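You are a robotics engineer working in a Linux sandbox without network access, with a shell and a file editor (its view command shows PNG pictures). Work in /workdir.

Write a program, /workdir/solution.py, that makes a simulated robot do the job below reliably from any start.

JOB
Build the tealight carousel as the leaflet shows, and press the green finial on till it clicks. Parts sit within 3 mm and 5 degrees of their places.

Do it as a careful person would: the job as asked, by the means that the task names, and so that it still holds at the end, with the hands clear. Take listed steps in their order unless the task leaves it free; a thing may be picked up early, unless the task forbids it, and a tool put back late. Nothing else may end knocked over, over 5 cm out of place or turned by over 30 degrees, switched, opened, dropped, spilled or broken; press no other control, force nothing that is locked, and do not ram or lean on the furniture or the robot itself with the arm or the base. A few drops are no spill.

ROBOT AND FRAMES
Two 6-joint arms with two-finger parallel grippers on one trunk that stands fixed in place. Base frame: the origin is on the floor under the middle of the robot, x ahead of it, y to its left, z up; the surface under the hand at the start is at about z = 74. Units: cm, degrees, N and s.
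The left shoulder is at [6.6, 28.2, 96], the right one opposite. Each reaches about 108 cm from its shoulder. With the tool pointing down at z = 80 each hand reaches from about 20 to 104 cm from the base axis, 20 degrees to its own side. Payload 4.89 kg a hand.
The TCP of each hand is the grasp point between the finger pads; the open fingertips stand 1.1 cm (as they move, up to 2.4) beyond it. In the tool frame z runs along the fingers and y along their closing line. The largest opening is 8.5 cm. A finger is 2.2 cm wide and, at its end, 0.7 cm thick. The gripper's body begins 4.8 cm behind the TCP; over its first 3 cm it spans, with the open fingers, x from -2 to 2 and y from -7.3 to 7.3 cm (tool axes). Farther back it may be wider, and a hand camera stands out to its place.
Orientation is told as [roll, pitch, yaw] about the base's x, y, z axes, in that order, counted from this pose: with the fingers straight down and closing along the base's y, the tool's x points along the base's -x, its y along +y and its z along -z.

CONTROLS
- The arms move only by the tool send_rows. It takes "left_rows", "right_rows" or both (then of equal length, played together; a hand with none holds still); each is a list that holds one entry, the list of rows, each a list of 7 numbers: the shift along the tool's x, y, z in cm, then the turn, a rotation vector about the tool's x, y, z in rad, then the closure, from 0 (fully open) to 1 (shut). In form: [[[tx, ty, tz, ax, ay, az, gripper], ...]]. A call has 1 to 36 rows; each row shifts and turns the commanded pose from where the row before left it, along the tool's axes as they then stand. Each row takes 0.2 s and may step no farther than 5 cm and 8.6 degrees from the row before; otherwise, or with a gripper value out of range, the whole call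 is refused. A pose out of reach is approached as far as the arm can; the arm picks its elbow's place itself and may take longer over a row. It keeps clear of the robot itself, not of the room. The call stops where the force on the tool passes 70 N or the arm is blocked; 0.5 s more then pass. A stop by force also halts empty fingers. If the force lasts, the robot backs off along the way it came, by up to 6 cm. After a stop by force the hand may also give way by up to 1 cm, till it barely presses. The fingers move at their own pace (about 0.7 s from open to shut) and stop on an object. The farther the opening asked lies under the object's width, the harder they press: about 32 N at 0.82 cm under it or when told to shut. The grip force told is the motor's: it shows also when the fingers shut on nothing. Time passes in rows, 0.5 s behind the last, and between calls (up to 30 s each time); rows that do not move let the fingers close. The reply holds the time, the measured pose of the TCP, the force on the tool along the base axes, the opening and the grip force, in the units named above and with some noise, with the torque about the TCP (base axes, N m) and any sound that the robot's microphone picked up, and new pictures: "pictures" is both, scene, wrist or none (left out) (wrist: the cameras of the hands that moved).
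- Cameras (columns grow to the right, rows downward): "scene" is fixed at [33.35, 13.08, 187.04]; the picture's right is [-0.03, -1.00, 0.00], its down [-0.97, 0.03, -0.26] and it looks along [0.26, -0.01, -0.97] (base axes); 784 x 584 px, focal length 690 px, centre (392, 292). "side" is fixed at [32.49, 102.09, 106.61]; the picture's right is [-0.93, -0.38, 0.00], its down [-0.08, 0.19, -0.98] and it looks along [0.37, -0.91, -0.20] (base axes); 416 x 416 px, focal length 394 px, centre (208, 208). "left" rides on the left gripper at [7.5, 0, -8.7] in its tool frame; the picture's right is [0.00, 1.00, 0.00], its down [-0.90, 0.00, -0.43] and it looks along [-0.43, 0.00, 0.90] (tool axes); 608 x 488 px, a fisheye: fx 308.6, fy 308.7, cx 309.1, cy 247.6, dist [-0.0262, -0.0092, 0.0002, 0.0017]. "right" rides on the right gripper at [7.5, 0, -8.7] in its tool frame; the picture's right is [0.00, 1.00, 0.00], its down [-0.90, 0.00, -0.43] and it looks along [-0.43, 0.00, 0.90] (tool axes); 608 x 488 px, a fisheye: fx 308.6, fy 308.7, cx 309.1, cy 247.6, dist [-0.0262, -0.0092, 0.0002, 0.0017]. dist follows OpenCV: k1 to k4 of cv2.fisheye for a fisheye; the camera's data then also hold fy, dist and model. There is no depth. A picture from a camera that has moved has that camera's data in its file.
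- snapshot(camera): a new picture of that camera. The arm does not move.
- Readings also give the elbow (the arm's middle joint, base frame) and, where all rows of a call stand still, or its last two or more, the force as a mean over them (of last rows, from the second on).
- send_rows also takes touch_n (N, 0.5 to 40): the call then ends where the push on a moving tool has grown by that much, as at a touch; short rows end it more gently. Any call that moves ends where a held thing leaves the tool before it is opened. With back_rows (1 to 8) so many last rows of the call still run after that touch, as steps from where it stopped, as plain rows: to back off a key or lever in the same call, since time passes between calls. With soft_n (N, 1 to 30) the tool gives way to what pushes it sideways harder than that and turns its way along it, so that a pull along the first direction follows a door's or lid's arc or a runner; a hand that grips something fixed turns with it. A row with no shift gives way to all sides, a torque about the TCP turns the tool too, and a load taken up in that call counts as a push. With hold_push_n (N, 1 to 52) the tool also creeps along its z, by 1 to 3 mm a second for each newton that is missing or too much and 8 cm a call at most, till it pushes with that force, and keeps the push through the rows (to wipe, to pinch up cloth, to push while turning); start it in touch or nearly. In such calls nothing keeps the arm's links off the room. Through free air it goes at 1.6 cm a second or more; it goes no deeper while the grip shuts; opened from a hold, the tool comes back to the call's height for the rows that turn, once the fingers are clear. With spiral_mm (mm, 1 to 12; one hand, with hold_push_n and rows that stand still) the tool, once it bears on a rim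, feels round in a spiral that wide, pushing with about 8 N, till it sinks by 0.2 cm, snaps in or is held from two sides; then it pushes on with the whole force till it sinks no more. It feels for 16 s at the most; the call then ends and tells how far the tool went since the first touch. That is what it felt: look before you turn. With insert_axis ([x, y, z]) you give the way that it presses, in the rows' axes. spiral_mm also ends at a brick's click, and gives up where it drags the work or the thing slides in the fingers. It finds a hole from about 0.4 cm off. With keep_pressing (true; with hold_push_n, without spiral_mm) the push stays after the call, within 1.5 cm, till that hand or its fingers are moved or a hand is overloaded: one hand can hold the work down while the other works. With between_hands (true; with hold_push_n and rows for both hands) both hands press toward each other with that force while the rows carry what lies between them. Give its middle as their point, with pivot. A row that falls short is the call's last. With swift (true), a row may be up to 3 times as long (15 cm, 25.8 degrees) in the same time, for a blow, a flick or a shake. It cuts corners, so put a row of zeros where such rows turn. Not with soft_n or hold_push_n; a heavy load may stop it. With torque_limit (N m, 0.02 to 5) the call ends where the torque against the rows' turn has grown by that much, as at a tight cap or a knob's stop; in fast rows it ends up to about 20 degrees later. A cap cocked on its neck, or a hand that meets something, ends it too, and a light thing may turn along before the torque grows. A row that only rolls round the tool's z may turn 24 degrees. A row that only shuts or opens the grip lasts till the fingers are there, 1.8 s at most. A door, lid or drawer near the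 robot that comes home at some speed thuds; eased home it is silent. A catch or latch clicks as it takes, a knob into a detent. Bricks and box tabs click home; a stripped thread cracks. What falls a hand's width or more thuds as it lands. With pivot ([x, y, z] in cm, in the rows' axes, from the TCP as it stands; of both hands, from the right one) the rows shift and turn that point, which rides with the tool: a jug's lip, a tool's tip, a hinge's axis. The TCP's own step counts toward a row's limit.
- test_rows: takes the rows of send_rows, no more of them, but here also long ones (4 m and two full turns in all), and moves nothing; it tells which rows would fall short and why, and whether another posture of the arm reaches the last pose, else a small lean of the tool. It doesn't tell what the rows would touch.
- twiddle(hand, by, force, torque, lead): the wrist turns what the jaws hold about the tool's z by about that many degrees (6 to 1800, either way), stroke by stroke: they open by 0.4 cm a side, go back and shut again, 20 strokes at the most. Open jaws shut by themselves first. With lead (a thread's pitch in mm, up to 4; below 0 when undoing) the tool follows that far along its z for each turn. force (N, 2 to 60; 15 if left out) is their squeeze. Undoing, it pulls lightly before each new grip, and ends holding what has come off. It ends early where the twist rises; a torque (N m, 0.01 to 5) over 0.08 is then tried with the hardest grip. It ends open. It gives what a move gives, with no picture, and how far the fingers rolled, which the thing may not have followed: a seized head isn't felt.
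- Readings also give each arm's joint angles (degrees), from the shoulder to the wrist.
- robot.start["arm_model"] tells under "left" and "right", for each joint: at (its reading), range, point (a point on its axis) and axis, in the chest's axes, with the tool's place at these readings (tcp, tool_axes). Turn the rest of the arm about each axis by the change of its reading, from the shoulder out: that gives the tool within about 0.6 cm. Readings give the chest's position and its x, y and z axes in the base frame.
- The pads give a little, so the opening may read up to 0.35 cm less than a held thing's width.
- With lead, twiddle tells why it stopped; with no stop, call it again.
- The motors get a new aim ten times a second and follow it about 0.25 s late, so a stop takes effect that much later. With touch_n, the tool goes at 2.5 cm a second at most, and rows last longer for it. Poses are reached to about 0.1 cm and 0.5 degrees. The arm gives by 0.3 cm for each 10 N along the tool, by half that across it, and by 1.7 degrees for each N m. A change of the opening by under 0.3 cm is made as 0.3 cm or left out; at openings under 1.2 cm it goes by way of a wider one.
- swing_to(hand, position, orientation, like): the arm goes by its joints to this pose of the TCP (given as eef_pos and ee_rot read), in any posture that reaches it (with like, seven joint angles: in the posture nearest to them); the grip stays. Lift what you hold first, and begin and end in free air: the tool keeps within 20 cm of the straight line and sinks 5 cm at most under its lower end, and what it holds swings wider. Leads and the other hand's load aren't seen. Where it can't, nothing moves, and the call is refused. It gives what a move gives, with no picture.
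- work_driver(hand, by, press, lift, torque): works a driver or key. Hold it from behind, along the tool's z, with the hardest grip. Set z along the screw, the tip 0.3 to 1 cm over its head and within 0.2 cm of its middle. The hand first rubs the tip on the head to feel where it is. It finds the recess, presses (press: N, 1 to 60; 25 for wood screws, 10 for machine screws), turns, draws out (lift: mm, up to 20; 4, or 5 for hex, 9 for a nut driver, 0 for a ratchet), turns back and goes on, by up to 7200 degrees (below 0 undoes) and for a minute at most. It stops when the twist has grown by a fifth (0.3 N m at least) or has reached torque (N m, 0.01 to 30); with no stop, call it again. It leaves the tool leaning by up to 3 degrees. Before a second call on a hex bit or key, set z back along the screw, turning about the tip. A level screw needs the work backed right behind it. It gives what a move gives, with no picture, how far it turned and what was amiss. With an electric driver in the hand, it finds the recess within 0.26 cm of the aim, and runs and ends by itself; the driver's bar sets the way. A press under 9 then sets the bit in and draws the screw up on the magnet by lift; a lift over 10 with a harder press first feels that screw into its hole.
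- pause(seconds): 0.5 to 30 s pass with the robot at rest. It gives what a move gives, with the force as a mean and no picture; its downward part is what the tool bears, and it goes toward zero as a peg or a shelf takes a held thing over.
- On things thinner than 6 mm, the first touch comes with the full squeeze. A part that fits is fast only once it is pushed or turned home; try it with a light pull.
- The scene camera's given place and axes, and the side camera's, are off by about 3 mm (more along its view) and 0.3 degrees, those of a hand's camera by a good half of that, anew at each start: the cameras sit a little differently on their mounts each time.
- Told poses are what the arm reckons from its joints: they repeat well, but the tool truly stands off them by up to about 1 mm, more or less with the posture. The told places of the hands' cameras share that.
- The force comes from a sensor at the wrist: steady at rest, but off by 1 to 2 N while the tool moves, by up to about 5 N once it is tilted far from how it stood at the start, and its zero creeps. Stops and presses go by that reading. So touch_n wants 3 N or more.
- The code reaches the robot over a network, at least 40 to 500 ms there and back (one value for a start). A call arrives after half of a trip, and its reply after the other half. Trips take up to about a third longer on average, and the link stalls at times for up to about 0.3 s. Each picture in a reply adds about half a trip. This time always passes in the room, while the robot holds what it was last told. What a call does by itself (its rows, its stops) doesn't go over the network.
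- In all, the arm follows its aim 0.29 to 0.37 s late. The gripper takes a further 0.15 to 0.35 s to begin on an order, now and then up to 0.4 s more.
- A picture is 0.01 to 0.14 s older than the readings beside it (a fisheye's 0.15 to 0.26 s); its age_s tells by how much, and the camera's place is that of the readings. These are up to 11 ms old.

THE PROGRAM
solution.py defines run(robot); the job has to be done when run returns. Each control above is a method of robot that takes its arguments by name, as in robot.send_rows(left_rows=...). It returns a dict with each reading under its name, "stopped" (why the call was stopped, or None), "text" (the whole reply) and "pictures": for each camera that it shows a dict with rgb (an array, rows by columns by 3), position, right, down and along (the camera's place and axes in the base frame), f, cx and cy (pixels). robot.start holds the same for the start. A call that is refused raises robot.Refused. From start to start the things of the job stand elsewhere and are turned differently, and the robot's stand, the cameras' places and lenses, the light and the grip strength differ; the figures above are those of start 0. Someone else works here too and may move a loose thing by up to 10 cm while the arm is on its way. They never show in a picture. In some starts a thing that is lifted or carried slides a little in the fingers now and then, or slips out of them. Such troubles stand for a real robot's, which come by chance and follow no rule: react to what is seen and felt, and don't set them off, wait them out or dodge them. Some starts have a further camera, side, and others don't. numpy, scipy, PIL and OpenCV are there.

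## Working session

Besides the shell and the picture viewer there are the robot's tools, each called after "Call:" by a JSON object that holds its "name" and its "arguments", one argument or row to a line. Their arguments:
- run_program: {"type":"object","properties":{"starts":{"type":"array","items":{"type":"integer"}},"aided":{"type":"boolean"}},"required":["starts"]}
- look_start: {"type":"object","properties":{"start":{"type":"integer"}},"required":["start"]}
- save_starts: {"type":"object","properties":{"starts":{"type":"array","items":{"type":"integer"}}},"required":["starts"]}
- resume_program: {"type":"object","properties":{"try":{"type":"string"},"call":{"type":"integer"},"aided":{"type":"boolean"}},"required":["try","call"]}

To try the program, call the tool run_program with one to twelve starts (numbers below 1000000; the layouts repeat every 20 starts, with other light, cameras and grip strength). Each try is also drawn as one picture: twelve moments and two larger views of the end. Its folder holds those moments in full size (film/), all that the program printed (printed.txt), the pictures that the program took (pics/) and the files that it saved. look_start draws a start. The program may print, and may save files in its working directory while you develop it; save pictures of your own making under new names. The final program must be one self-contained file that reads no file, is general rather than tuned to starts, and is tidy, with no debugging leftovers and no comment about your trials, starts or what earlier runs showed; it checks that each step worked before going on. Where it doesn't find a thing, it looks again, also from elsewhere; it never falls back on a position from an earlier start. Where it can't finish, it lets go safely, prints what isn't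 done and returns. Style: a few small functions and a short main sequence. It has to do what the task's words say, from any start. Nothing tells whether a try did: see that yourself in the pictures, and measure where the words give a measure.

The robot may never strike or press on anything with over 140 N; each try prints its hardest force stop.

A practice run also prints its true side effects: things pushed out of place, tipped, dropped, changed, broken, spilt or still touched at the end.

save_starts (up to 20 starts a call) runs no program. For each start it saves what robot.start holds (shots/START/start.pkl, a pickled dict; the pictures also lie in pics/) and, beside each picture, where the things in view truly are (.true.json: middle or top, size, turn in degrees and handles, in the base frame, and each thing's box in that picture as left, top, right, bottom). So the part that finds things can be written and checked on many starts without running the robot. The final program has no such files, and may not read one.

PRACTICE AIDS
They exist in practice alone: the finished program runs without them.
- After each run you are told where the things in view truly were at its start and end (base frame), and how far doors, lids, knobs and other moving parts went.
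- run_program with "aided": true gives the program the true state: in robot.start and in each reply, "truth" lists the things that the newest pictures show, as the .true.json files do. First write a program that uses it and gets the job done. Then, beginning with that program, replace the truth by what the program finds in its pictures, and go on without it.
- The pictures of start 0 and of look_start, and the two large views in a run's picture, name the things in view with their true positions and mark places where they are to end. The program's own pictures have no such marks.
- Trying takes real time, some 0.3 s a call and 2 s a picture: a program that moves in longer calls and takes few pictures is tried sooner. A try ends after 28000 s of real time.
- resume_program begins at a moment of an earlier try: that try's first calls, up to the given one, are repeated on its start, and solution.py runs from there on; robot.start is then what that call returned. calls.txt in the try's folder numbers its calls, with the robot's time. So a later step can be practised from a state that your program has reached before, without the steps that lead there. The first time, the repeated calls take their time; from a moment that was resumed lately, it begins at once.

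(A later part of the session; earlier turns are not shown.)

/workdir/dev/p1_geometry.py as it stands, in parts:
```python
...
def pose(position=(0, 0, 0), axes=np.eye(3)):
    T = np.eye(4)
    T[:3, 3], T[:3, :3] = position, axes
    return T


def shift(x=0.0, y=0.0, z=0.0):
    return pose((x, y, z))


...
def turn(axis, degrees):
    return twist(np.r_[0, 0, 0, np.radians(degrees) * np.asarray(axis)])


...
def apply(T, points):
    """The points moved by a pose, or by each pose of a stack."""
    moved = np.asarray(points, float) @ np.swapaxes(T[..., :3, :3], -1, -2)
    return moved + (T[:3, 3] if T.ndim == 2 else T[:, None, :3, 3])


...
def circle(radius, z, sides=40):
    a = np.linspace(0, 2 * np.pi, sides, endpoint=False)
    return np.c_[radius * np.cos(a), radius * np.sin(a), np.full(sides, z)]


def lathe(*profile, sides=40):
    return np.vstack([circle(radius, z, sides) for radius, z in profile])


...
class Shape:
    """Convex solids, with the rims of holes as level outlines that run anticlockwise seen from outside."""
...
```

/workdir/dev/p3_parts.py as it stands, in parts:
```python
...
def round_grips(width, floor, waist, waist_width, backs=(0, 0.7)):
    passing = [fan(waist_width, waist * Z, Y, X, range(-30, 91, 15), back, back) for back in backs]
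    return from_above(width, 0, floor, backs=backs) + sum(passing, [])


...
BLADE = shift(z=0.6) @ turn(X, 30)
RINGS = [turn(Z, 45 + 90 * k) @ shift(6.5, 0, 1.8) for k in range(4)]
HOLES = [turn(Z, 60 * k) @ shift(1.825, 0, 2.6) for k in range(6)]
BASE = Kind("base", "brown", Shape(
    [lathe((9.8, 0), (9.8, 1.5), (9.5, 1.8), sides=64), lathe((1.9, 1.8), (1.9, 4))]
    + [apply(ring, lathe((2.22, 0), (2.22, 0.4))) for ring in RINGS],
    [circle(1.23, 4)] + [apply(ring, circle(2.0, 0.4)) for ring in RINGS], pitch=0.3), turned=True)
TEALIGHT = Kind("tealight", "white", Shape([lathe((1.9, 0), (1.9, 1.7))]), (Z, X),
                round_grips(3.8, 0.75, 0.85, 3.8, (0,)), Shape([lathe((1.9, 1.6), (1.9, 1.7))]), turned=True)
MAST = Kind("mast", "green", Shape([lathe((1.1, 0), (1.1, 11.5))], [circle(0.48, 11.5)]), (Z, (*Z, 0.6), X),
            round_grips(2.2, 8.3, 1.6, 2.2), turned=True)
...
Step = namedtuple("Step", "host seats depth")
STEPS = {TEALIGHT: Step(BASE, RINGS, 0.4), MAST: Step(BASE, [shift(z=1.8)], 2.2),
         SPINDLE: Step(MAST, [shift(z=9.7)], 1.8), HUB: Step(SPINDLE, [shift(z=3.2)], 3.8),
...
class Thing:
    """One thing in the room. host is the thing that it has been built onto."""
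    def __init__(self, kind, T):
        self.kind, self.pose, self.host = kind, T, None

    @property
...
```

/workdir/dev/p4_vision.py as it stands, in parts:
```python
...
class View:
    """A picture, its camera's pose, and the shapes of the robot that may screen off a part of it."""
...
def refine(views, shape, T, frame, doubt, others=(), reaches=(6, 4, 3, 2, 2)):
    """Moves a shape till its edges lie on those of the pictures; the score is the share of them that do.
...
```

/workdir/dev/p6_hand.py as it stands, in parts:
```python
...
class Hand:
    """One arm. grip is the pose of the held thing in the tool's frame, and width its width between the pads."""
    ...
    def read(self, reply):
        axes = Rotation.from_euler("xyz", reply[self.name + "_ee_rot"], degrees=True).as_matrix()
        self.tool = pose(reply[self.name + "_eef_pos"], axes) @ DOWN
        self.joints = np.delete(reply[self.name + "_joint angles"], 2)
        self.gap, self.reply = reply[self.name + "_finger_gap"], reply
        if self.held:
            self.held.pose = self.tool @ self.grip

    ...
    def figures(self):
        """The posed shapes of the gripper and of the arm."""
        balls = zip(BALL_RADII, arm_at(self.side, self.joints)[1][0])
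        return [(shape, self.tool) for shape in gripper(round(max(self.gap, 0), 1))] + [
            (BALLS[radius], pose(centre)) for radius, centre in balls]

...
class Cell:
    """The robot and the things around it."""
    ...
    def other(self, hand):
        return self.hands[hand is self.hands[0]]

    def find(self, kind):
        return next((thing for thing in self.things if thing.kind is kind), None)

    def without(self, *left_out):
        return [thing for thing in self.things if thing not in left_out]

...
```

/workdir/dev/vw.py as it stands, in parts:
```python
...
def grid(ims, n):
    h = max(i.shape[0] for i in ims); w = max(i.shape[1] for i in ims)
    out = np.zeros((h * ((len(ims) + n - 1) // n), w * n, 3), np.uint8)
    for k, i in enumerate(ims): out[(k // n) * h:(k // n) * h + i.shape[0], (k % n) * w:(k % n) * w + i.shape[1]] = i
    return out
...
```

Call:
{"name": "run_program", "arguments": {
  "starts": [0]
}}

```text
start 0: the program crashed; ended at 458 s after 207 calls; force stops 0; side effects: none; picture: runs/007_start0/film.png
truly, at the start (base frame, cm): carousel base middle [63.8, 7.8, 76.0], turned -86.0 degrees; tealight middle [40.6, 22.2, 75.1], turned -24.0 degrees; tealight middle [68.1, 24.7, 75.1], turned 98.0 degrees; tealight middle [80.8, 14.9, 75.1], turned 24.0 degrees; tealight middle [47.6, 10.2, 75.1], turned 122.0 degrees; green mast middle [59.7, 36.8, 80.3], turned 74.0 degrees; brass spindle middle [60.2, 23.4, 77.5], turned -126.0 degrees; red hub middle [37.9, 13.5, 75.3], turned -176.0 degrees; wooden vane middle [55.9, -9.3, 75.1], turned 3.0 degrees; wooden vane middle [83.3, -6.9, 75.1], turned -20.0 degrees; wooden vane middle [84.3, -19.7, 75.1], turned -119.0 degrees; wooden vane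 middle [35.5, -2.3, 75.1], turned -13.0 degrees; wooden vane middle [46.1, -20.5, 75.1], turned -114.0 degrees; wooden vane middle [48.6, -32.6, 75.1], turned 111.0 degrees; green finial middle [52.1, -17.1, 74.9], turned -34.0 degrees; vane holder middle [65.5, -19.1, 75.4], turned -87.0 degrees
truly, at the end (base frame, cm): carousel base middle [63.8, 7.8, 76.0], turned -86.0 degrees; tealight middle [59.4, 2.9, 76.9], turned -40.0 degrees; tealight middle [68.1, 12.7, 76.9], turned 88.0 degrees; tealight middle [68.7, 3.4, 76.9], turned 16.0 degrees; tealight middle [58.8, 12.1, 76.9], turned 129.0 degrees; green mast middle [63.8, 7.8, 81.5], turned 49.0 degrees; brass spindle middle [63.8, 7.8, 89.0], turned -142.0 degrees; red hub middle [63.8, 7.7, 90.0], turned -178.0 degrees; wooden vane middle [67.2, 2.2, 90.9], turned -58.0 degrees; wooden vane middle [60.7, 2.0, 90.9], turned -118.0 degrees; wooden vane middle [84.3, -19.7, 75.1], turned -119.0 degrees; wooden vane middle [36.5, 11.0, 75.1], turned 63.0 degrees; wooden vane middle [46.1, -20.5, 75.1], turned -114.0 degrees; wooden vane middle [48.6, -32.6, 75.1], turned 111.0 degrees; green finial middle [52.1, -17.1, 74.9], turned -34.0 degrees; pink tablet middle [31.9, -57.0, 79.0], turned -90.0 degrees
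Traceback (most recent call last):
  File "/workdir/dev/p8_job.py", line 239, in run
    install(cell, kind)
    ~~~~~~~^^^^^^^^^^^^
  File "/workdir/dev/p8_job.py", line 222, in install
    hand_over(cell, hand, plan)
    ~~~~~~~~~^^^^^^^^^^^^^^^^^^
  File "/workdir/dev/p8_job.py", line 152, in hand_over
    travel(cell, giver, plan.pose @ inv(giver.grip))
    ~~~~~~^^^^^^^^^^^^^^^^^^^^^^^^^^^^^^^^^^^^^^^^^^
  File "/workdir/dev/p8_job.py", line 12, in travel
    raise Trouble(f"the {hand.name} hand was stopped: {hand.reply['stopped']}")
p6_hand.Trouble: the left hand was stopped: stopped in row 18 (left hand): the held thing left the tool; the commanded pose is now the measured one
```

```bash
cd /workdir/runs/007_start0; ls; cat log.txt | grep -v neighbour | cut -c1-200
```

```text
calls.txt
film
film.png
log.txt
ov
pics
printed.txt
solution.py
1 survey {}
2 locate base 0.89 (63.78 7.80 74.10) yaw 3.4 tilt 0.3
3 locate tealight 0.87 (47.61 10.20 74.07) yaw 0.6 tilt 0.3
6 pick 0.7 left w 3.8 final True tilt 0 in-part 0 at [48. 10. 74.]
7 measure tealight 0.82 (47.63 10.17 74.06) yaw 0.5 tilt 0.5 d [ 0.02 -0.03 -0.  ]
8 taken left t=33.5 gap 3.71 f 7.4 F [0.0, 0.4, 0.7] stop=None err 0.05 0.11 -0.00 | -0.1 -0.4 -0.2
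9 held tealight 0.83 d -0.04 0.00 0.04 | 0.3 -0.3 -0.4
10 measure base 0.81 (63.80 7.79 74.12) yaw 3.4 tilt 0.1 d [ 0.04 -0.01  0.03]
11 held tealight 0.83 d -0.00 0.00 0.01 | -0.2 0.1 -0.2
12 measure base 0.80 (63.79 7.78 74.12) yaw 3.2 tilt 0.2 d [-0.01 -0.01 -0.  ]
13 rim left t=45.7 gap 3.71 f 6.9 F [-0.5, 0.3, -0.1] stop=None err 0.02 -0.06 -0.01 | -0.2 0.0 0.0
14 in left t=47.9 gap 3.71 f 7.4 F [-0.9, -0.1, 0.6] stop=stopped in row 8 (left hand): the force on the tool changed by as much  0.03 -0.01 0.28 | -0.0 -0.2 -0.0
15 measure tealight 0.88 (58.84 12.12 75.92) yaw 3.9 tilt 0.6 d [-0.13  0.03 -0.26]
16 seated -0.10 0.02 0.02 | -0.4 -0.1 0.6
17 locate tealight 0.91 (68.11 24.71 74.12) yaw -0.5 tilt 1.2
22 pick 0.8 left w 3.8 final True tilt 1 in-part 0 at [68. 25. 74.]
23 measure tealight 0.86 (68.11 24.69 74.16) yaw -0.9 tilt 1.6 d [ 0.   -0.01  0.04]
24 taken left t=64.8 gap 3.77 f 9.4 F [-0.6, 0.0, 0.4] stop=None err -0.01 -0.03 -0.07 | -0.1 -0.2 0.2
25 held tealight 0.84 d -0.03 -0.01 0.14 | -0.3 0.1 0.0
26 measure base 0.83 (63.78 7.79 74.12) yaw 3.9 tilt 0.3 d [ 0.01 -0.    0.01]
27 held tealight 0.84 d 0.00 0.00 -0.00 | -0.0 -0.1 -0.1
28 measure base 0.82 (63.80 7.78 74.13) yaw 3.9 tilt 0.3 d [ 0.02 -0.01  0.01]
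29 rim left t=76.8 gap 3.77 f 8.5 F [-0.5, -0.7, 0.1] stop=None err 0.00 0.07 -0.05 | -0.2 -0.1 -0.1
30 in left t=79.8 gap 3.77 f 8.6 F [0.5, -0.3, 0.7] stop=stopped in row 9 (left hand): the force on the tool changed by as much  0.02 -0.01 0.00 | -0.1 -0.3 0.1
31 measure tealight 0.88 (68.06 12.74 75.98) yaw -10.7 tilt 1.2 d [-0.03  0.07  0.07]
32 seated -0.03 0.04 0.07 | -0.8 -0.3 0.4
33 locate tealight 0.86 (80.81 14.91 74.12) yaw -2.4 tilt 1.2
35 pick 0.8 left w 3.8 final True tilt 1 in-part 0 at [81. 15. 74.]
36 measure tealight 0.80 (80.82 14.96 74.19) yaw -2.9 tilt 1.2 d [0.02 0.05 0.06]
37 taken left t=97.3 gap 3.77 f 9.1 F [-0.3, -0.2, 0.4] stop=None err 0.02 -0.04 0.04 | 0.2 -0.3 0.0
38 held tealight 0.73 d -0.13 0.00 0.11 | 0.0 0.6 0.0
39 measure base 0.87 (63.79 7.80 74.13) yaw 3.7 tilt 0.1 d [ 0.06  0.01 -0.  ]
40 held tealight 0.79 d 0.00 -0.00 0.01 | -0.2 0.1 -0.0
41 measure base 0.84 (63.81 7.82 74.12) yaw 3.5 tilt 0.1 d [ 0.01  0.02 -0.02]
42 rim left t=110.0 gap 3.77 f 8.6 F [-0.7, 0.0, 0.2] stop=None err -0.01 -0.01 0.02 | 0.0 -0.0 -0.1
43 in left t=113.8 gap 3.77 f 9.3 F [0.5, -1.3, 0.9] stop=stopped in row 3 (left hand): the force on the tool changed by as much  0.04 -0.10 0.05 | -0.0 0.0 0.1
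44 measure tealight 0.88 (68.75 3.49 75.97) yaw -10.6 tilt 0.7 d [ 0.06  0.08 -0.01]
45 seated 0.07 -0.01 0.04 | -0.6 0.0 0.9
46 locate tealight 0.82 (40.63 22.23 74.02) yaw -0.4 tilt 0.2
48 pick 1.0 left w 3.8 final True tilt 0 in-part 0 at [41. 22. 74.]
49 measure tealight 0.79 (40.64 22.22 74.03) yaw 0.4 tilt 0.1 d [ 0.02 -0.02  0.01]
50 taken left t=132.1 gap 3.77 f 9.1 F [-0.3, 0.0, 0.6] stop=None err -0.03 0.01 -0.09 | -0.1 -0.2 0.0
51 held tealight 0.74 d -0.04 0.02 0.18 | 0.5 -0.1 -0.0
52 measure base 0.87 (63.78 7.81 74.15) yaw 3.7 tilt 0.2 d [-0.03 -0.    0.03]
53 held tealight 0.76 d 0.01 -0.01 -0.00 | -0.3 -0.0 -0.0
54 measure base 0.86 (63.80 7.79 74.13) yaw 3.7 tilt 0.1 d [ 0.02 -0.02 -0.02]
55 rim left t=145.6 gap 3.77 f 8.6 F [-0.5, -0.3, 0.3] stop=None err 0.04 -0.04 0.05 | 0.1 0.1 0.4
56 in left t=149.3 gap 3.77 f 8.7 F [-0.7, -0.2, 0.5] stop=stopped in row 2 (left hand): the force on the tool changed by as much  -0.05 -0.10 -0.02 | 0.1 0.2 0.1
57 measure tealight 0.87 (59.44 2.90 75.98) yaw -10.9 tilt 0.2 d [-0.    0.08  0.06]
58 seated -0.06 -0.02 0.04 | -0.1 -0.1 0.4
59 locate mast 0.73 (59.65 36.72 74.04) yaw -17.0 tilt 1.3
60 tumbled mast 0.65 (59.72 36.49 74.07) yaw -2.2 tilt 3.0
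63 pick 0.2 left w 2.2 final True tilt 3 in-part 0 at [60. 36. 74.]
64 measure mast 0.78 (59.66 36.63 74.08) yaw -2.8 tilt 2.2 d [-0.02  0.06  0.02]
65 taken left t=176.6 gap 2.15 f 31.2 F [-0.2, -0.3, 0.4] stop=None err -0.07 -0.01 -0.09 | -0.1 -0.3 -0.3
66 held mast 0.73 d 0.18 -0.03 -0.31 | -0.1 -1.7 -0.1
67 measure base 0.91 (63.82 7.78 74.16) yaw 3.4 tilt 0.1 d [ 0.03 -0.01  0.03]
68 held mast 0.76 d 0.07 0.02 -0.08 | 0.1 -0.3 -0.1
69 measure base 0.90 (63.84 7.80 74.17) yaw 3.6 tilt 0.1 d [0.01 0.02 0.  ]
70 rim left t=191.4 gap 2.15 f 31.5 F [-0.3, 0.2, -0.4] stop=None err 0.03 -0.00 -0.03 | 0.3 -0.0 -0.1
71 in left t=197.3 gap 2.15 f 31.2 F [-0.2, -0.3, 0.7] stop=stopped in row 11 (left hand): the force on the tool changed by as muc  0.01 0.02 0.00 | -0.1 0.0 -0.4
72 measure mast 0.73 (63.90 7.91 75.89) yaw -26.1 tilt 0.5 d [ 0.02  0.04 -0.08]
73 seated 0.01 0.13 -0.08 | 0.5 0.1 0.3
74 locate spindle 0.87 (60.25 23.42 74.02) yaw -9.9 tilt 0.2
77 pick 0.4 left w 1.8 final True tilt 0 in-part 0 at [60. 23. 74.]
78 measure spindle 0.89 (60.23 23.42 74.08) yaw -10.1 tilt 0.2 d [-0.03  0.    0.07]
79 taken left t=214.7 gap 1.8 f 27.0 F [-0.5, -0.3, 0.6] stop=None err 0.10 0.07 -0.05 | -0.1 0.3 -0.2
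80 held spindle 0.83 d -0.00 0.00 -0.14 | 0.4 -1.5 -0.0
81 measure mast 0.83 (63.90 8.38 75.85) yaw -25.1 tilt 2.7 d [ 0.02  0.22 -0.02]
82 held spindle 0.85 d 0.02 -0.00 -0.02 | 0.1 -0.0 -0.0
83 measure mast 0.83 (63.91 8.15 75.87) yaw -21.2 tilt 1.6 d [ 0.01 -0.12  0.02]
84 rim left t=227.6 gap 1.8 f 27.1 F [-0.2, -0.4, -0.5] stop=None err 0.03 -0.01 -0.01 | -0.5 -0.0 0.1
85 in left t=232.8 gap 1.8 f 26.8 F [-0.3, 0.0, 0.9] stop=stopped in row 8 (left hand): the force on the tool changed by as much  0.04 0.03 0.24 | 0.0 -0.1 -0.2
86 measure spindle 0.88 (63.80 7.82 85.79) yaw -27.4 tilt 0.7 d [-0.06 -0.02 -0.02]
87 seated -0.00 -0.07 0.22 | -0.9 -0.1 -0.8
88 locate hub 0.93 (37.90 13.50 74.08) yaw 3.5 tilt 0.1
90 pick 0.5 left w 5.8 final True tilt 0 in-part 0 at [38. 14. 74.]
91 measure hub 0.96 (37.88 13.50 74.13) yaw 3.6 tilt 0.1 d [-0.01  0.    0.05]
92 taken left t=252.4 gap 5.8 f 31.3 F [-0.6, 0.1, 1.4] stop=None err 0.00 -0.11 0.03 | -0.2 -0.3 -0.1
93 held hub 0.94 d 0.04 -0.00 -0.06 | 0.1 -0.1 0.1
94 measure spindle 0.86 (63.83 7.81 85.79) yaw -26.9 tilt 0.8 d [0.01 0.   0.01]
95 held hub 0.93 d 0.00 -0.00 -0.00 | -0.0 0.0 0.0
96 measure spindle 0.61 (63.82 7.80 85.79) yaw -26.9 tilt 0.9 d [-0.02 -0.02 -0.  ]
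97 rim left t=267.0 gap 5.8 f 31.2 F [-0.4, 0.5, -0.3] stop=None err 0.02 -0.01 0.00 | 0.3 -0.1 0.3
98 in left t=274.6 gap 5.8 f 31.6 F [-0.5, 0.1, 1.7] stop=stopped in row 19 (left hand): the force on the tool changed by as muc  0.02 -0.02 -0.10 | -0.1 0.1 -0.4
99 measure hub 0.94 (63.82 7.77 88.87) yaw 3.1 tilt 0.0 d [ 0.03  0.04 -0.02]
100 seated 0.03 0.01 -0.12 | -0.7 0.6 -0.3
101 locate vane 0.87 (51.43 -9.25 74.50) yaw 2.8 tilt 89.7
106 pick 4.9 right w 0.2 final False tilt 30 in-part 119 at [51. -9. 74.]
107 measure vane 0.74 (51.41 -9.44 74.52) yaw 3.4 tilt 94.0 d [-0.03 -0.14  0.04]
108 taken right t=303.2 gap 0.23 f 26.5 F [0.1, -0.7, 0.2] stop=None err 0.01 0.05 0.02 | 0.3 0.1 -0.0
109 handover 1.3 left w 0.78 final True tilt 59 in-part 0 at [38. 20. 80.]
110 held vane 0.77 d 0.10 0.00 0.21 | 0.2 -3.5 -0.2
111 measure vane 0.73 (37.97 21.09 80.34) yaw -12.3 tilt 59.5 d [-0.03  0.1   0.15]
112 taken left t=321.5 gap 0.81 f 32.2 F [0.1, -2.4, -3.4] stop=None err 0.02 -0.07 -0.05 | -0.1 0.1 -0.2
113 held vane 0.91 d -0.05 -0.01 0.18 | -0.3 -0.7 -0.3
114 measure hub 0.93 (63.81 7.82 88.87) yaw 2.9 tilt 0.5 d [-0.01  0.1  -0.03]
115 held vane 0.83 d -0.06 0.01 0.03 | 0.0 1.5 -0.4
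116 measure hub 0.93 (63.81 7.84 88.88) yaw 3.0 tilt 0.2 d [-0.01  0.01  0.01]
117 rim left t=344.7 gap 0.81 f 31.8 F [-0.3, -0.6, -0.1] stop=None err -0.06 -0.06 0.05 | 0.1 -0.4 0.4
118 in left t=350.2 gap 0.81 f 31.8 F [-0.2, -0.6, 0.5] stop=stopped in row 10 (left hand): the force on the tool changed by as muc  -0.02 -0.02 -0.09 | 0.1 0.1 0.1
119 measure vane 0.80 (64.90 6.19 91.29) yaw -58.1 tilt 1.5 d [ 0.05 -0.17 -0.21]
120 seated 0.16 0.03 -0.19 | 0.5 1.4 -1.1
121 locate vane 0.84 (79.15 -5.24 74.41) yaw -19.7 tilt 89.8
124 pick 5.1 right w 0.2 final False tilt 30 in-part 119 at [79. -5. 74.]
125 measure vane 0.87 (79.12 -5.26 74.40) yaw -19.8 tilt 90.3 d [-0.04 -0.02 -0.02]
126 taken right t=379.8 gap 0.23 f 26.2 F [0.0, -0.4, 0.7] stop=None err 0.00 0.00 0.04 | -0.3 -0.0 0.3
127 handover 1.4 left w 0.78 final True tilt 59 in-part 0 at [38. 20. 80.]
128 held vane 0.62 d -0.03 -0.01 0.08 | 0.3 0.6 0.2
129 measure vane 0.80 (37.76 20.40 80.59) yaw -8.8 tilt 60.2 d [-0.12 -0.    0.23]
130 taken left t=400.6 gap 0.81 f 31.0 F [-0.1, -1.8, -2.9] stop=None err -0.05 0.05 0.00 | 0.2 0.3 0.0
131 held vane 0.88 d -0.01 -0.04 0.12 | -0.8 2.2 0.1
132 measure hub 0.96 (63.81 7.82 88.85) yaw 2.6 tilt 0.7 d [ 0.01 -0.01 -0.03]
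133 held vane 0.84 d 0.01 0.02 -0.02 | 0.0 0.4 -0.6
134 measure hub 0.97 (63.80 7.82 88.89) yaw 2.5 tilt 0.4 d [-0.   -0.01  0.04]
135 rim left t=424.4 gap 0.81 f 32.3 F [-0.1, 0.5, 0.1] stop=None err -0.05 0.00 -0.04 | 0.2 -0.2 -0.3
136 in left t=430.3 gap 0.81 f 31.8 F [-0.6, 0.1, 0.9] stop=stopped in row 10 (left hand): the force on the tool changed by as muc  0.03 0.02 0.00 | 0.2 0.1 -0.2
137 measure vane 0.90 (62.95 6.13 91.49) yaw -118.3 tilt 3.2 d [-0.06  0.   -0.24]
138 seated 0.07 0.00 -0.00 | -0.6 3.1 -0.7
139 locate vane 0.90 (31.10 -1.03 74.50) yaw -13.4 tilt 90.2
140 pick 5.0 left w 0.2 final False tilt 30 in-part 119 at [31. -1. 74.]
141 measure vane 0.96 (31.01 -1.01 74.48) yaw -13.0 tilt 89.8 d [-0.07  0.06 -0.03]
142 taken left t=450.9 gap 0.23 f 25.6 F [1.3, 0.7, 0.6] stop=None err -0.01 0.01 -0.01 | 0.1 -0.1 0.1
143 handover 1.5 right w 0.78 final True tilt 59 in-part 0 at [46. 20. 80.]
```

View /workdir/runs/007_start0/film.png

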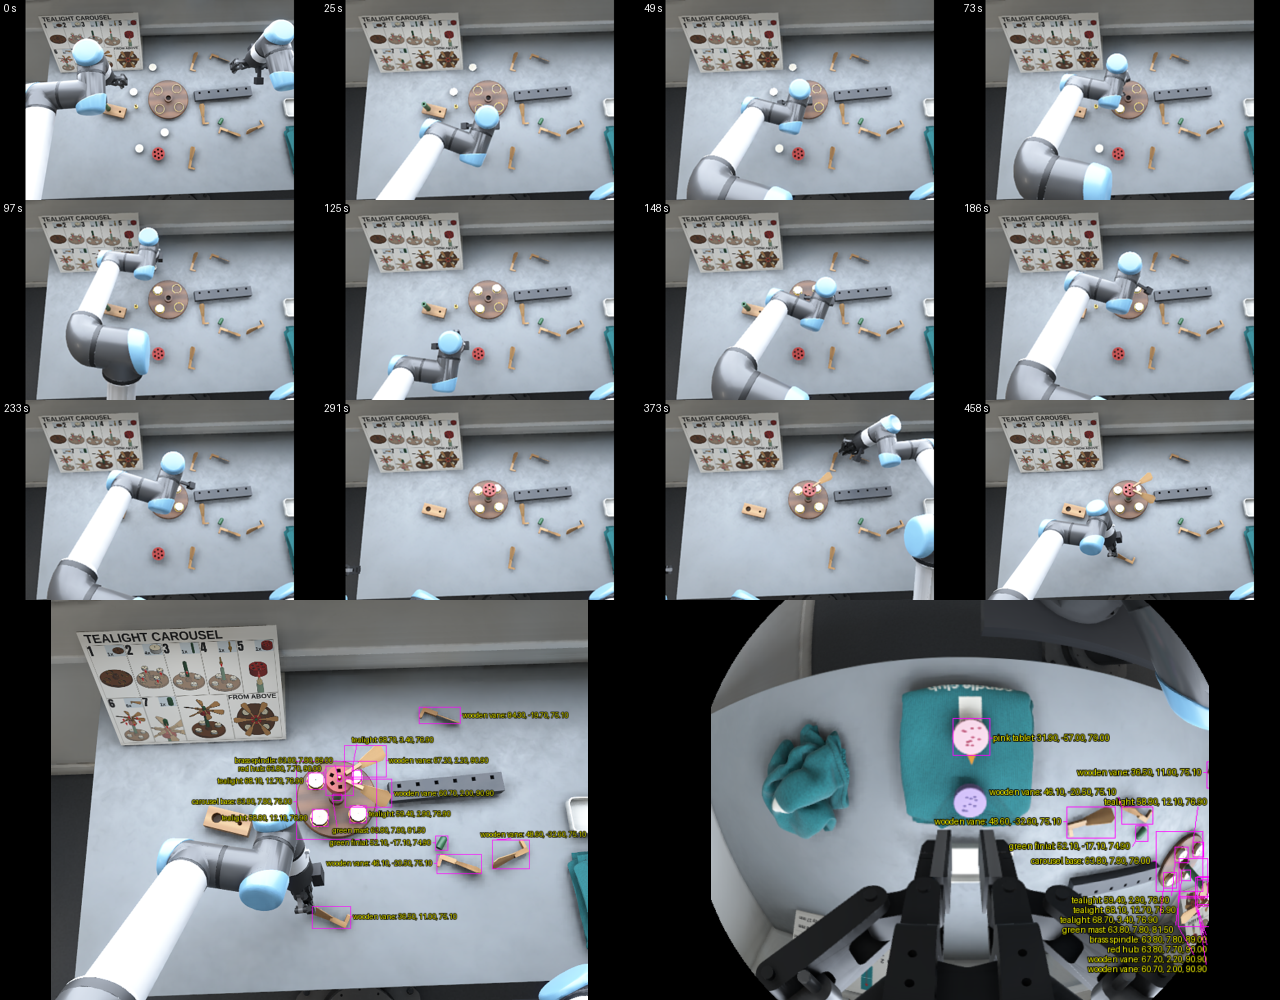

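```bash
cd /workdir/runs/007_start0; tail -14 calls.txt | cut -c1-260; ls pics | tail -5; cat > /workdir/dev/ov.py <<'E'
import sys,cv2,numpy as np,glob
from vw import grid
run=glob.glob(f'/workdir/runs/{int(sys.argv[1]):03d}_*')[0]
ims=[cv2.imread(f'{run}/ov/{int(n):03d}.png') for n in sys.argv[2:]]
cv2.imwrite('/workdir/v/ov.png',grid([i for i in ims if i is not None],min(4,len(ims))))
E
cd /workdir/dev; python ov.py 7 107 110 111 113 128 129 141 119 64 66 81 83
```

```text
194 427.3 s send_rows
195 430.3 s send_rows
196 431.8 s send_rows
197 433.8 s send_rows
198 435.1 s send_rows
199 439.1 s send_rows
200 440.3 s send_rows
201 444.1 s send_rows
202 445.3 s send_rows
203 446.7 s send_rows
204 449.3 s send_rows
205 450.9 s send_rows
206 453.2 s send_rows
207 457.5 s send_rows
238_left.png
241_left.json
241_left.png
243_left.json
243_left.png
```

View /workdir/v/ov.png

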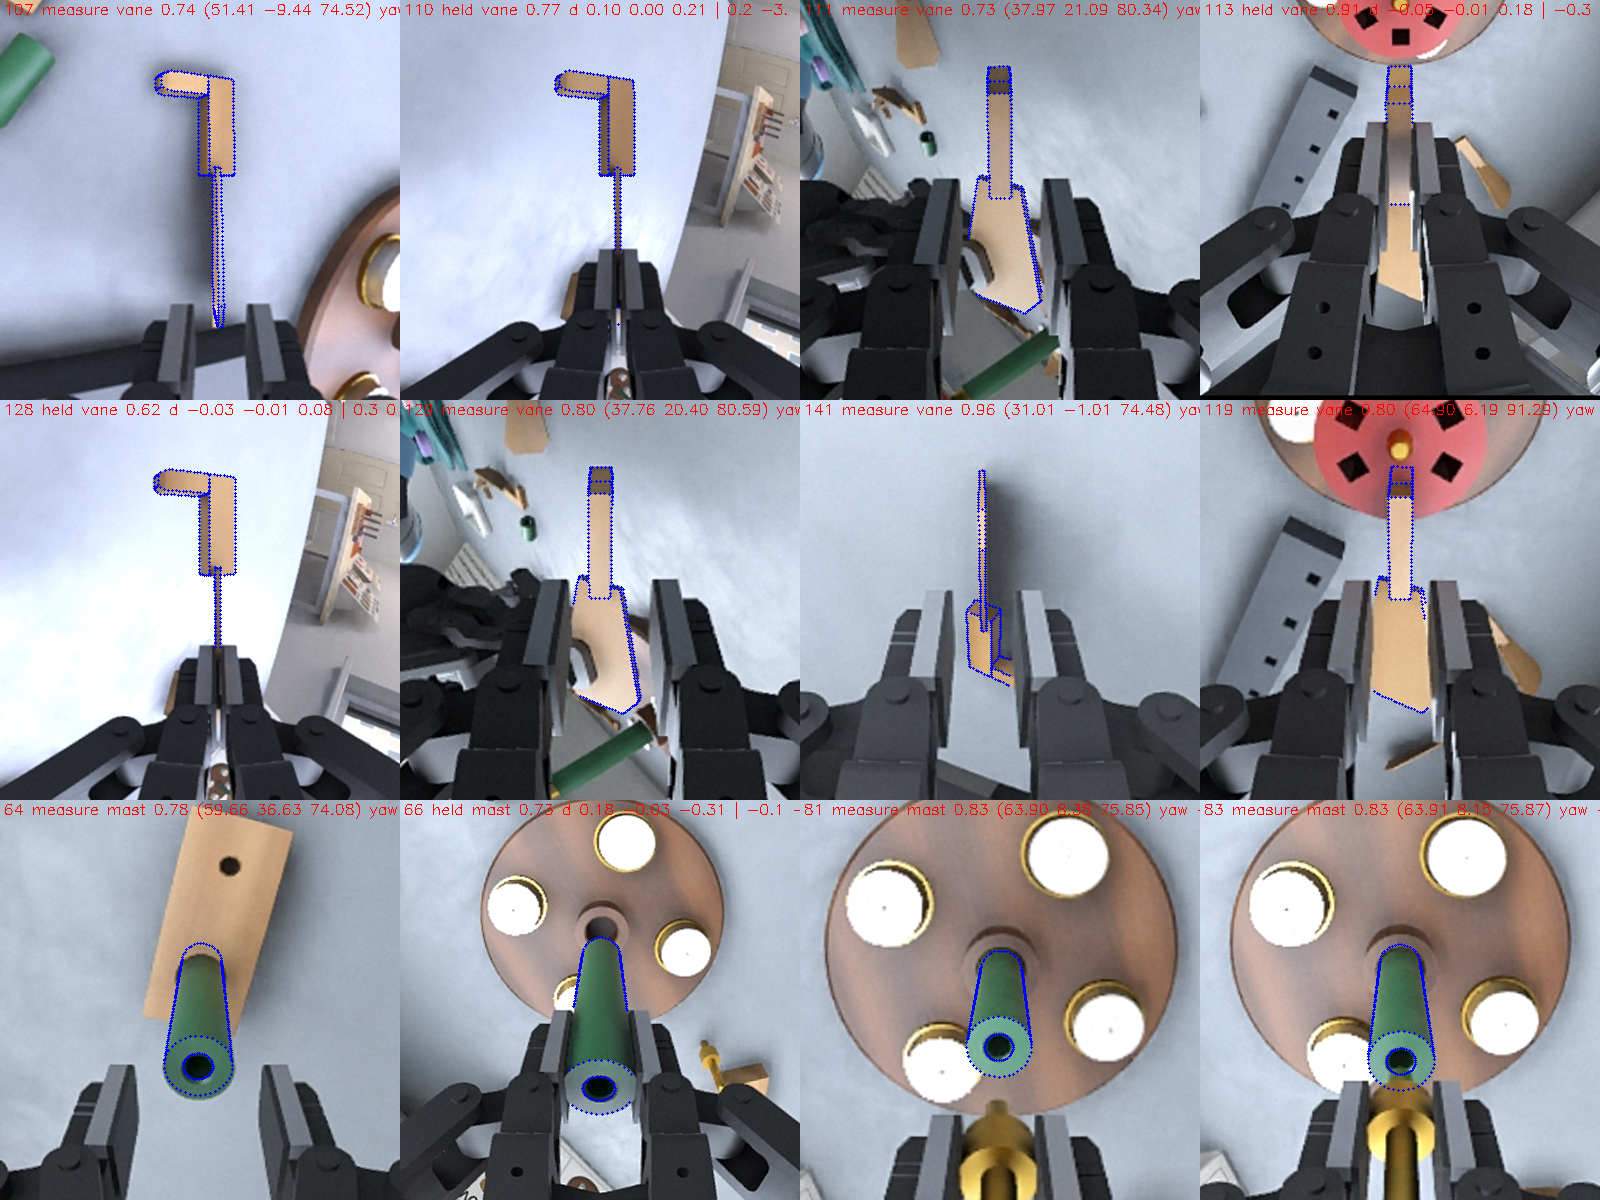

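```bash
cd /workdir/dev; cat > ld.py <<'E'
"""load a logged view with its cell"""
from p7_plan import *
import pickle, glob
np.set_printoptions(precision=2,suppress=True,linewidth=200)
K={k.name:k for k in STOCK}
def load(run,n):
    d=pickle.load(open(glob.glob(f'/workdir/runs/{run:03d}_*')[0]+f'/ov/{n:03d}.pkl','rb'))
    cell=Cell.__new__(Cell); cell.scene_error=np.eye(4)
    cell.things=[Thing(K[k],T) for k,T,_ in d['things']]
    for t,(_,_,h) in zip(cell.things,d['things']): t.host=None if h is None else cell.things[h]
    cell.hands=[]
    for name,tool,gap,joints,grip,width,held in d['hands']:
        h=Hand.__new__(Hand); h.name,h.side,h.tool,h.gap,h.joints,h.grip,h.width=name,SIDES[name],tool,gap,joints,grip,width
        h.held=None if held is None else cell.things[held]; h.opening=gap; h.home=shift(33,58*h.side,106)@DOWN; cell.hands.append(h)
    hand=next((h for h in cell.hands if h.name==d['hand']),None)
    screens=hand.figures()[:2]+cell.other(hand).figures() if hand else sum((h.figures() for h in cell.hands),[])
    return cell,View(d['lens'],d['camera'],screens,hand),hand
E
cat > t4.py <<'E'
from ld import *
from dbg import where
views=[load(7,n) for n in (2,10,12,26,39,67,69)]
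def base(d=6.5,ro=2.22,ri=2.0,R=9.8,h=0.4,rs=1.9,rh=1.23,top=1.8,hs=4):
    rings=[turn(Z,45+90*k)@shift(d,0,top) for k in range(4)]
    return Shape([lathe((R,0),(R,top-.3),(R-.3,top),sides=64),lathe((rs,top),(rs,hs))]+[apply(r,lathe((ro,0),(ro,h))) for r in rings],[circle(rh,hs)]+[apply(r,circle(ri,h)) for r in rings],pitch=.3)
def ev(**k):
    s=base(**k); out=[]
    for c,v,h in views:
        b=c.find(BASE); f=refine([v],s,b.pose,pose(b.pose[:3,3]),(.3,.3,.3,.1,.1,3),c.without(b)); out.append((f.score,f.pose[2,3]))
    return np.array(out)
p=dict(d=6.5,ro=2.22,ri=2.0,R=9.8,h=.4,rs=1.9,rh=1.23,hs=4)
for it in range(2):
  for k,st in (('d',.03),('R',.05),('ro',.03),('ri',.03),('h',.05),('rs',.03),('rh',.03),('hs',.05)):
    r=[(ev(**{**p,k:p[k]+i*st}).mean(0),p[k]+i*st) for i in range(-3,5)]
    p[k]=round(max(r,key=lambda x:x[0][0])[1],3); print(k,p[k],[f'{x[0][0]:.3f}' for x in r],max(r,key=lambda x:x[0][0])[0][1].round(2))
E
OMP_NUM_THREADS=1 python t4.py; python - <<'E'
import cv2
im=cv2.imread('/workdir/runs/007_start0/pics/'+sorted(__import__('os').listdir('/workdir/runs/007_start0/pics'))[3]); print(im.shape)
E
ls /workdir/runs/007_start0/pics | head -20
```

```text
d 6.59 ['0.725', '0.741', '0.785', '0.803', '0.807', '0.802', '0.811', '0.802'] 74.13
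R 9.8 ['0.759', '0.790', '0.808', '0.811', '0.803', '0.801', '0.774', '0.666'] 74.13
ro 2.28 ['0.766', '0.795', '0.789', '0.811', '0.831', '0.845', '0.821', '0.783'] 74.14
ri 2.06 ['0.849', '0.851', '0.846', '0.845', '0.866', '0.883', '0.876', '0.831'] 74.16
h 0.5 ['0.802', '0.815', '0.833', '0.883', '0.887', '0.889', '0.887', '0.864'] 74.13
rs 1.9 ['0.842', '0.868', '0.888', '0.889', '0.885', '0.866', '0.839', '0.836'] 74.13
rh 1.2 ['0.882', '0.887', '0.891', '0.889', '0.885', '0.875', '0.867', '0.867'] 74.13
hs 4.05 ['0.876', '0.881', '0.888', '0.891', '0.891', '0.888', '0.885', '0.875'] 74.13
d 6.59 ['0.746', '0.808', '0.875', '0.891', '0.887', '0.859', '0.781', '0.731'] 74.13
R 9.8 ['0.756', '0.822', '0.884', '0.891', '0.860', '0.809', '0.735', '0.671'] 74.13
ro 2.28 ['0.772', '0.809', '0.882', '0.891', '0.872', '0.795', '0.729', '0.714'] 74.13
ri 2.06 ['0.836', '0.845', '0.865', '0.891', '0.890', '0.872', '0.794', '0.766'] 74.13
h 0.5 ['0.829', '0.880', '0.888', '0.891', '0.888', '0.867', '0.824', '0.813'] 74.13
rs 1.9 ['0.846', '0.871', '0.889', '0.891', '0.886', '0.864', '0.841', '0.837'] 74.13
rh 1.2 ['0.876', '0.878', '0.883', '0.891', '0.890', '0.885', '0.874', '0.867'] 74.13
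hs 4.05 ['0.881', '0.888', '0.891', '0.891', '0.888', '0.885', '0.875', '0.869'] 74.13
(488, 608, 3)
000_left.json
000_left.png
000_right.json
000_right.png
000_scene.json
000_scene.png
000_side.json
000_side.png
004_scene.json
004_scene.png
007_left.json
007_left.png
009_left.json
009_left.png
012_left.json
012_left.png
020_left.json
020_left.png
022_left.json
022_left.png
```

```bash
cd /workdir/dev; python - <<'E'
s=open('p3_parts.py').read()
s=s.replace("shift(6.5, 0, 1.8)","shift(6.6, 0, 1.8)").replace("lathe((2.22, 0), (2.22, 0.4))","lathe((2.28, 0), (2.28, 0.5))")
s=s.replace("[circle(1.23, 4)] + [apply(ring, circle(2.0, 0.4))","[circle(1.2, 4)] + [apply(ring, circle(2.07, 0.5))")
s=s.replace("Step(BASE, RINGS, 0.4)","Step(BASE, RINGS, 0.5)").replace("round_grips(3.8, 0.75,","round_grips(3.8, 0.8,")
s=s.replace('''        self.kind, self.pose, self.host = kind, T, None
''','''        self.kind, self.pose, self.host, self.tries = kind, T, None, 0
''')
s=s.replace("(Z, (*Z, 0.6), X)","((*Z, 0.6), X)")
open('p3_parts.py','w').write(s)
E
grep -n "0.6), X" p3_parts.py; cat tv.py; grep -h -i -o '"name": "[a-z ]*"' ../shots/*/pics/*scene*.true.json | sort | uniq -c | sort -rn | head -30; ls ../shots/0 ../shots/0/pics
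```

```text
86:MAST = Kind("mast", "green", Shape([lathe((1.1, 0), (1.1, 11.5))], [circle(0.48, 11.5)]), ((*Z, 0.6), X),
from p5_find import *
import pickle, json, sys, time, vw
from base import rpy
np.set_printoptions(precision=2,suppress=True,linewidth=200)
BALLS={r:Shape([lathe((.4*r,-.92*r),(.92*r,-.4*r),(.92*r,.4*r),(.4*r,.92*r),sides=10)]) for r in set(BALL_RADII)}
def cam(p): return pose(p['position'],Rotation.from_matrix(np.c_[p['right'],p['down'],p['along']]).as_matrix())
def screens(d):
    out=[]
    for h,s in SIDES.items():
        T=pose(d[h+'_eef_pos'],rpy(*d[h+'_ee_rot'])); out+=[(sh,T) for sh in gripper(8.5)]
        out+=[(BALLS[r],pose(c)) for r,c in zip(BALL_RADII,arm_at(s,joints_for(s,T))[1][0])]
    return out
def overlay(v,things,k=2):
    im=cv2.resize(v.lens['rgb'],None,fx=k,fy=k,interpolation=cv2.INTER_CUBIC)
    for t in things:
        for p in v.outline(t.kind.shape,t.pose,[])[1]: cv2.circle(im,(int((p[0]+.5)*k),int((p[1]+.5)*k)),0,(0,0,255),-1)
    return im
ORDER=[(BASE,1),(LEAFLET,1),(BLOCK,1),(HOLDER,1),(MAST,1),(HUB,1),(FINIAL,1),(TEALIGHT,4),(VANE,6),(SPINDLE,1)]
if __name__=='__main__':
  for s in map(int,sys.argv[1:]):
    d=pickle.load(open(f'../shots/{s}/start.pkl','rb')); p=d['pictures']['scene']; v=View(p,cam(p),screens(d))
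    tr=json.load(open(f'../shots/{s}/pics/000_scene.true.json'))['things']
    things=[]; t0=time.time(); line=f'{s}:'
    for kind,n in ORDER:
        f=search(v,kind,n,things); things+=f
        c=[np.array(t['centre']) for t in tr if t['name'].split()[-1]==kind.name and t['name']!='mast holder']
        e=[round(float(min(norm(t.middle-x) for t in f)),1) if f else None for x in c]
        line+=f' {kind.name[:4]}{[float(x) for x in search.log]}'+(f'e{e}' if any(x is None or x>1.2 for x in e) else '')
    print(line.replace('0.','.').replace(', ',' '),round(time.time()-t0,1))
    vw.save(f's{s}.png',overlay(v,things))
    120 "name": "wooden vane"
     80 "name": "tealight"
     20 "name": "red hub"
     20 "name": "green mast"
     20 "name": "green finial"
     20 "name": "carousel base"
     20 "name": "brass spindle"
     17 "name": "vane holder"
      2 "name": "mast holder"
      1 "name": "leaflet"
../shots/0:
pics
start.pkl

../shots/0/pics:
000_left.json
000_left.png
000_left.true.json
000_right.json
000_right.png
000_right.true.json
000_scene.json
000_scene.png
000_scene.true.json
000_side.json
000_side.png
000_side.true.json
```

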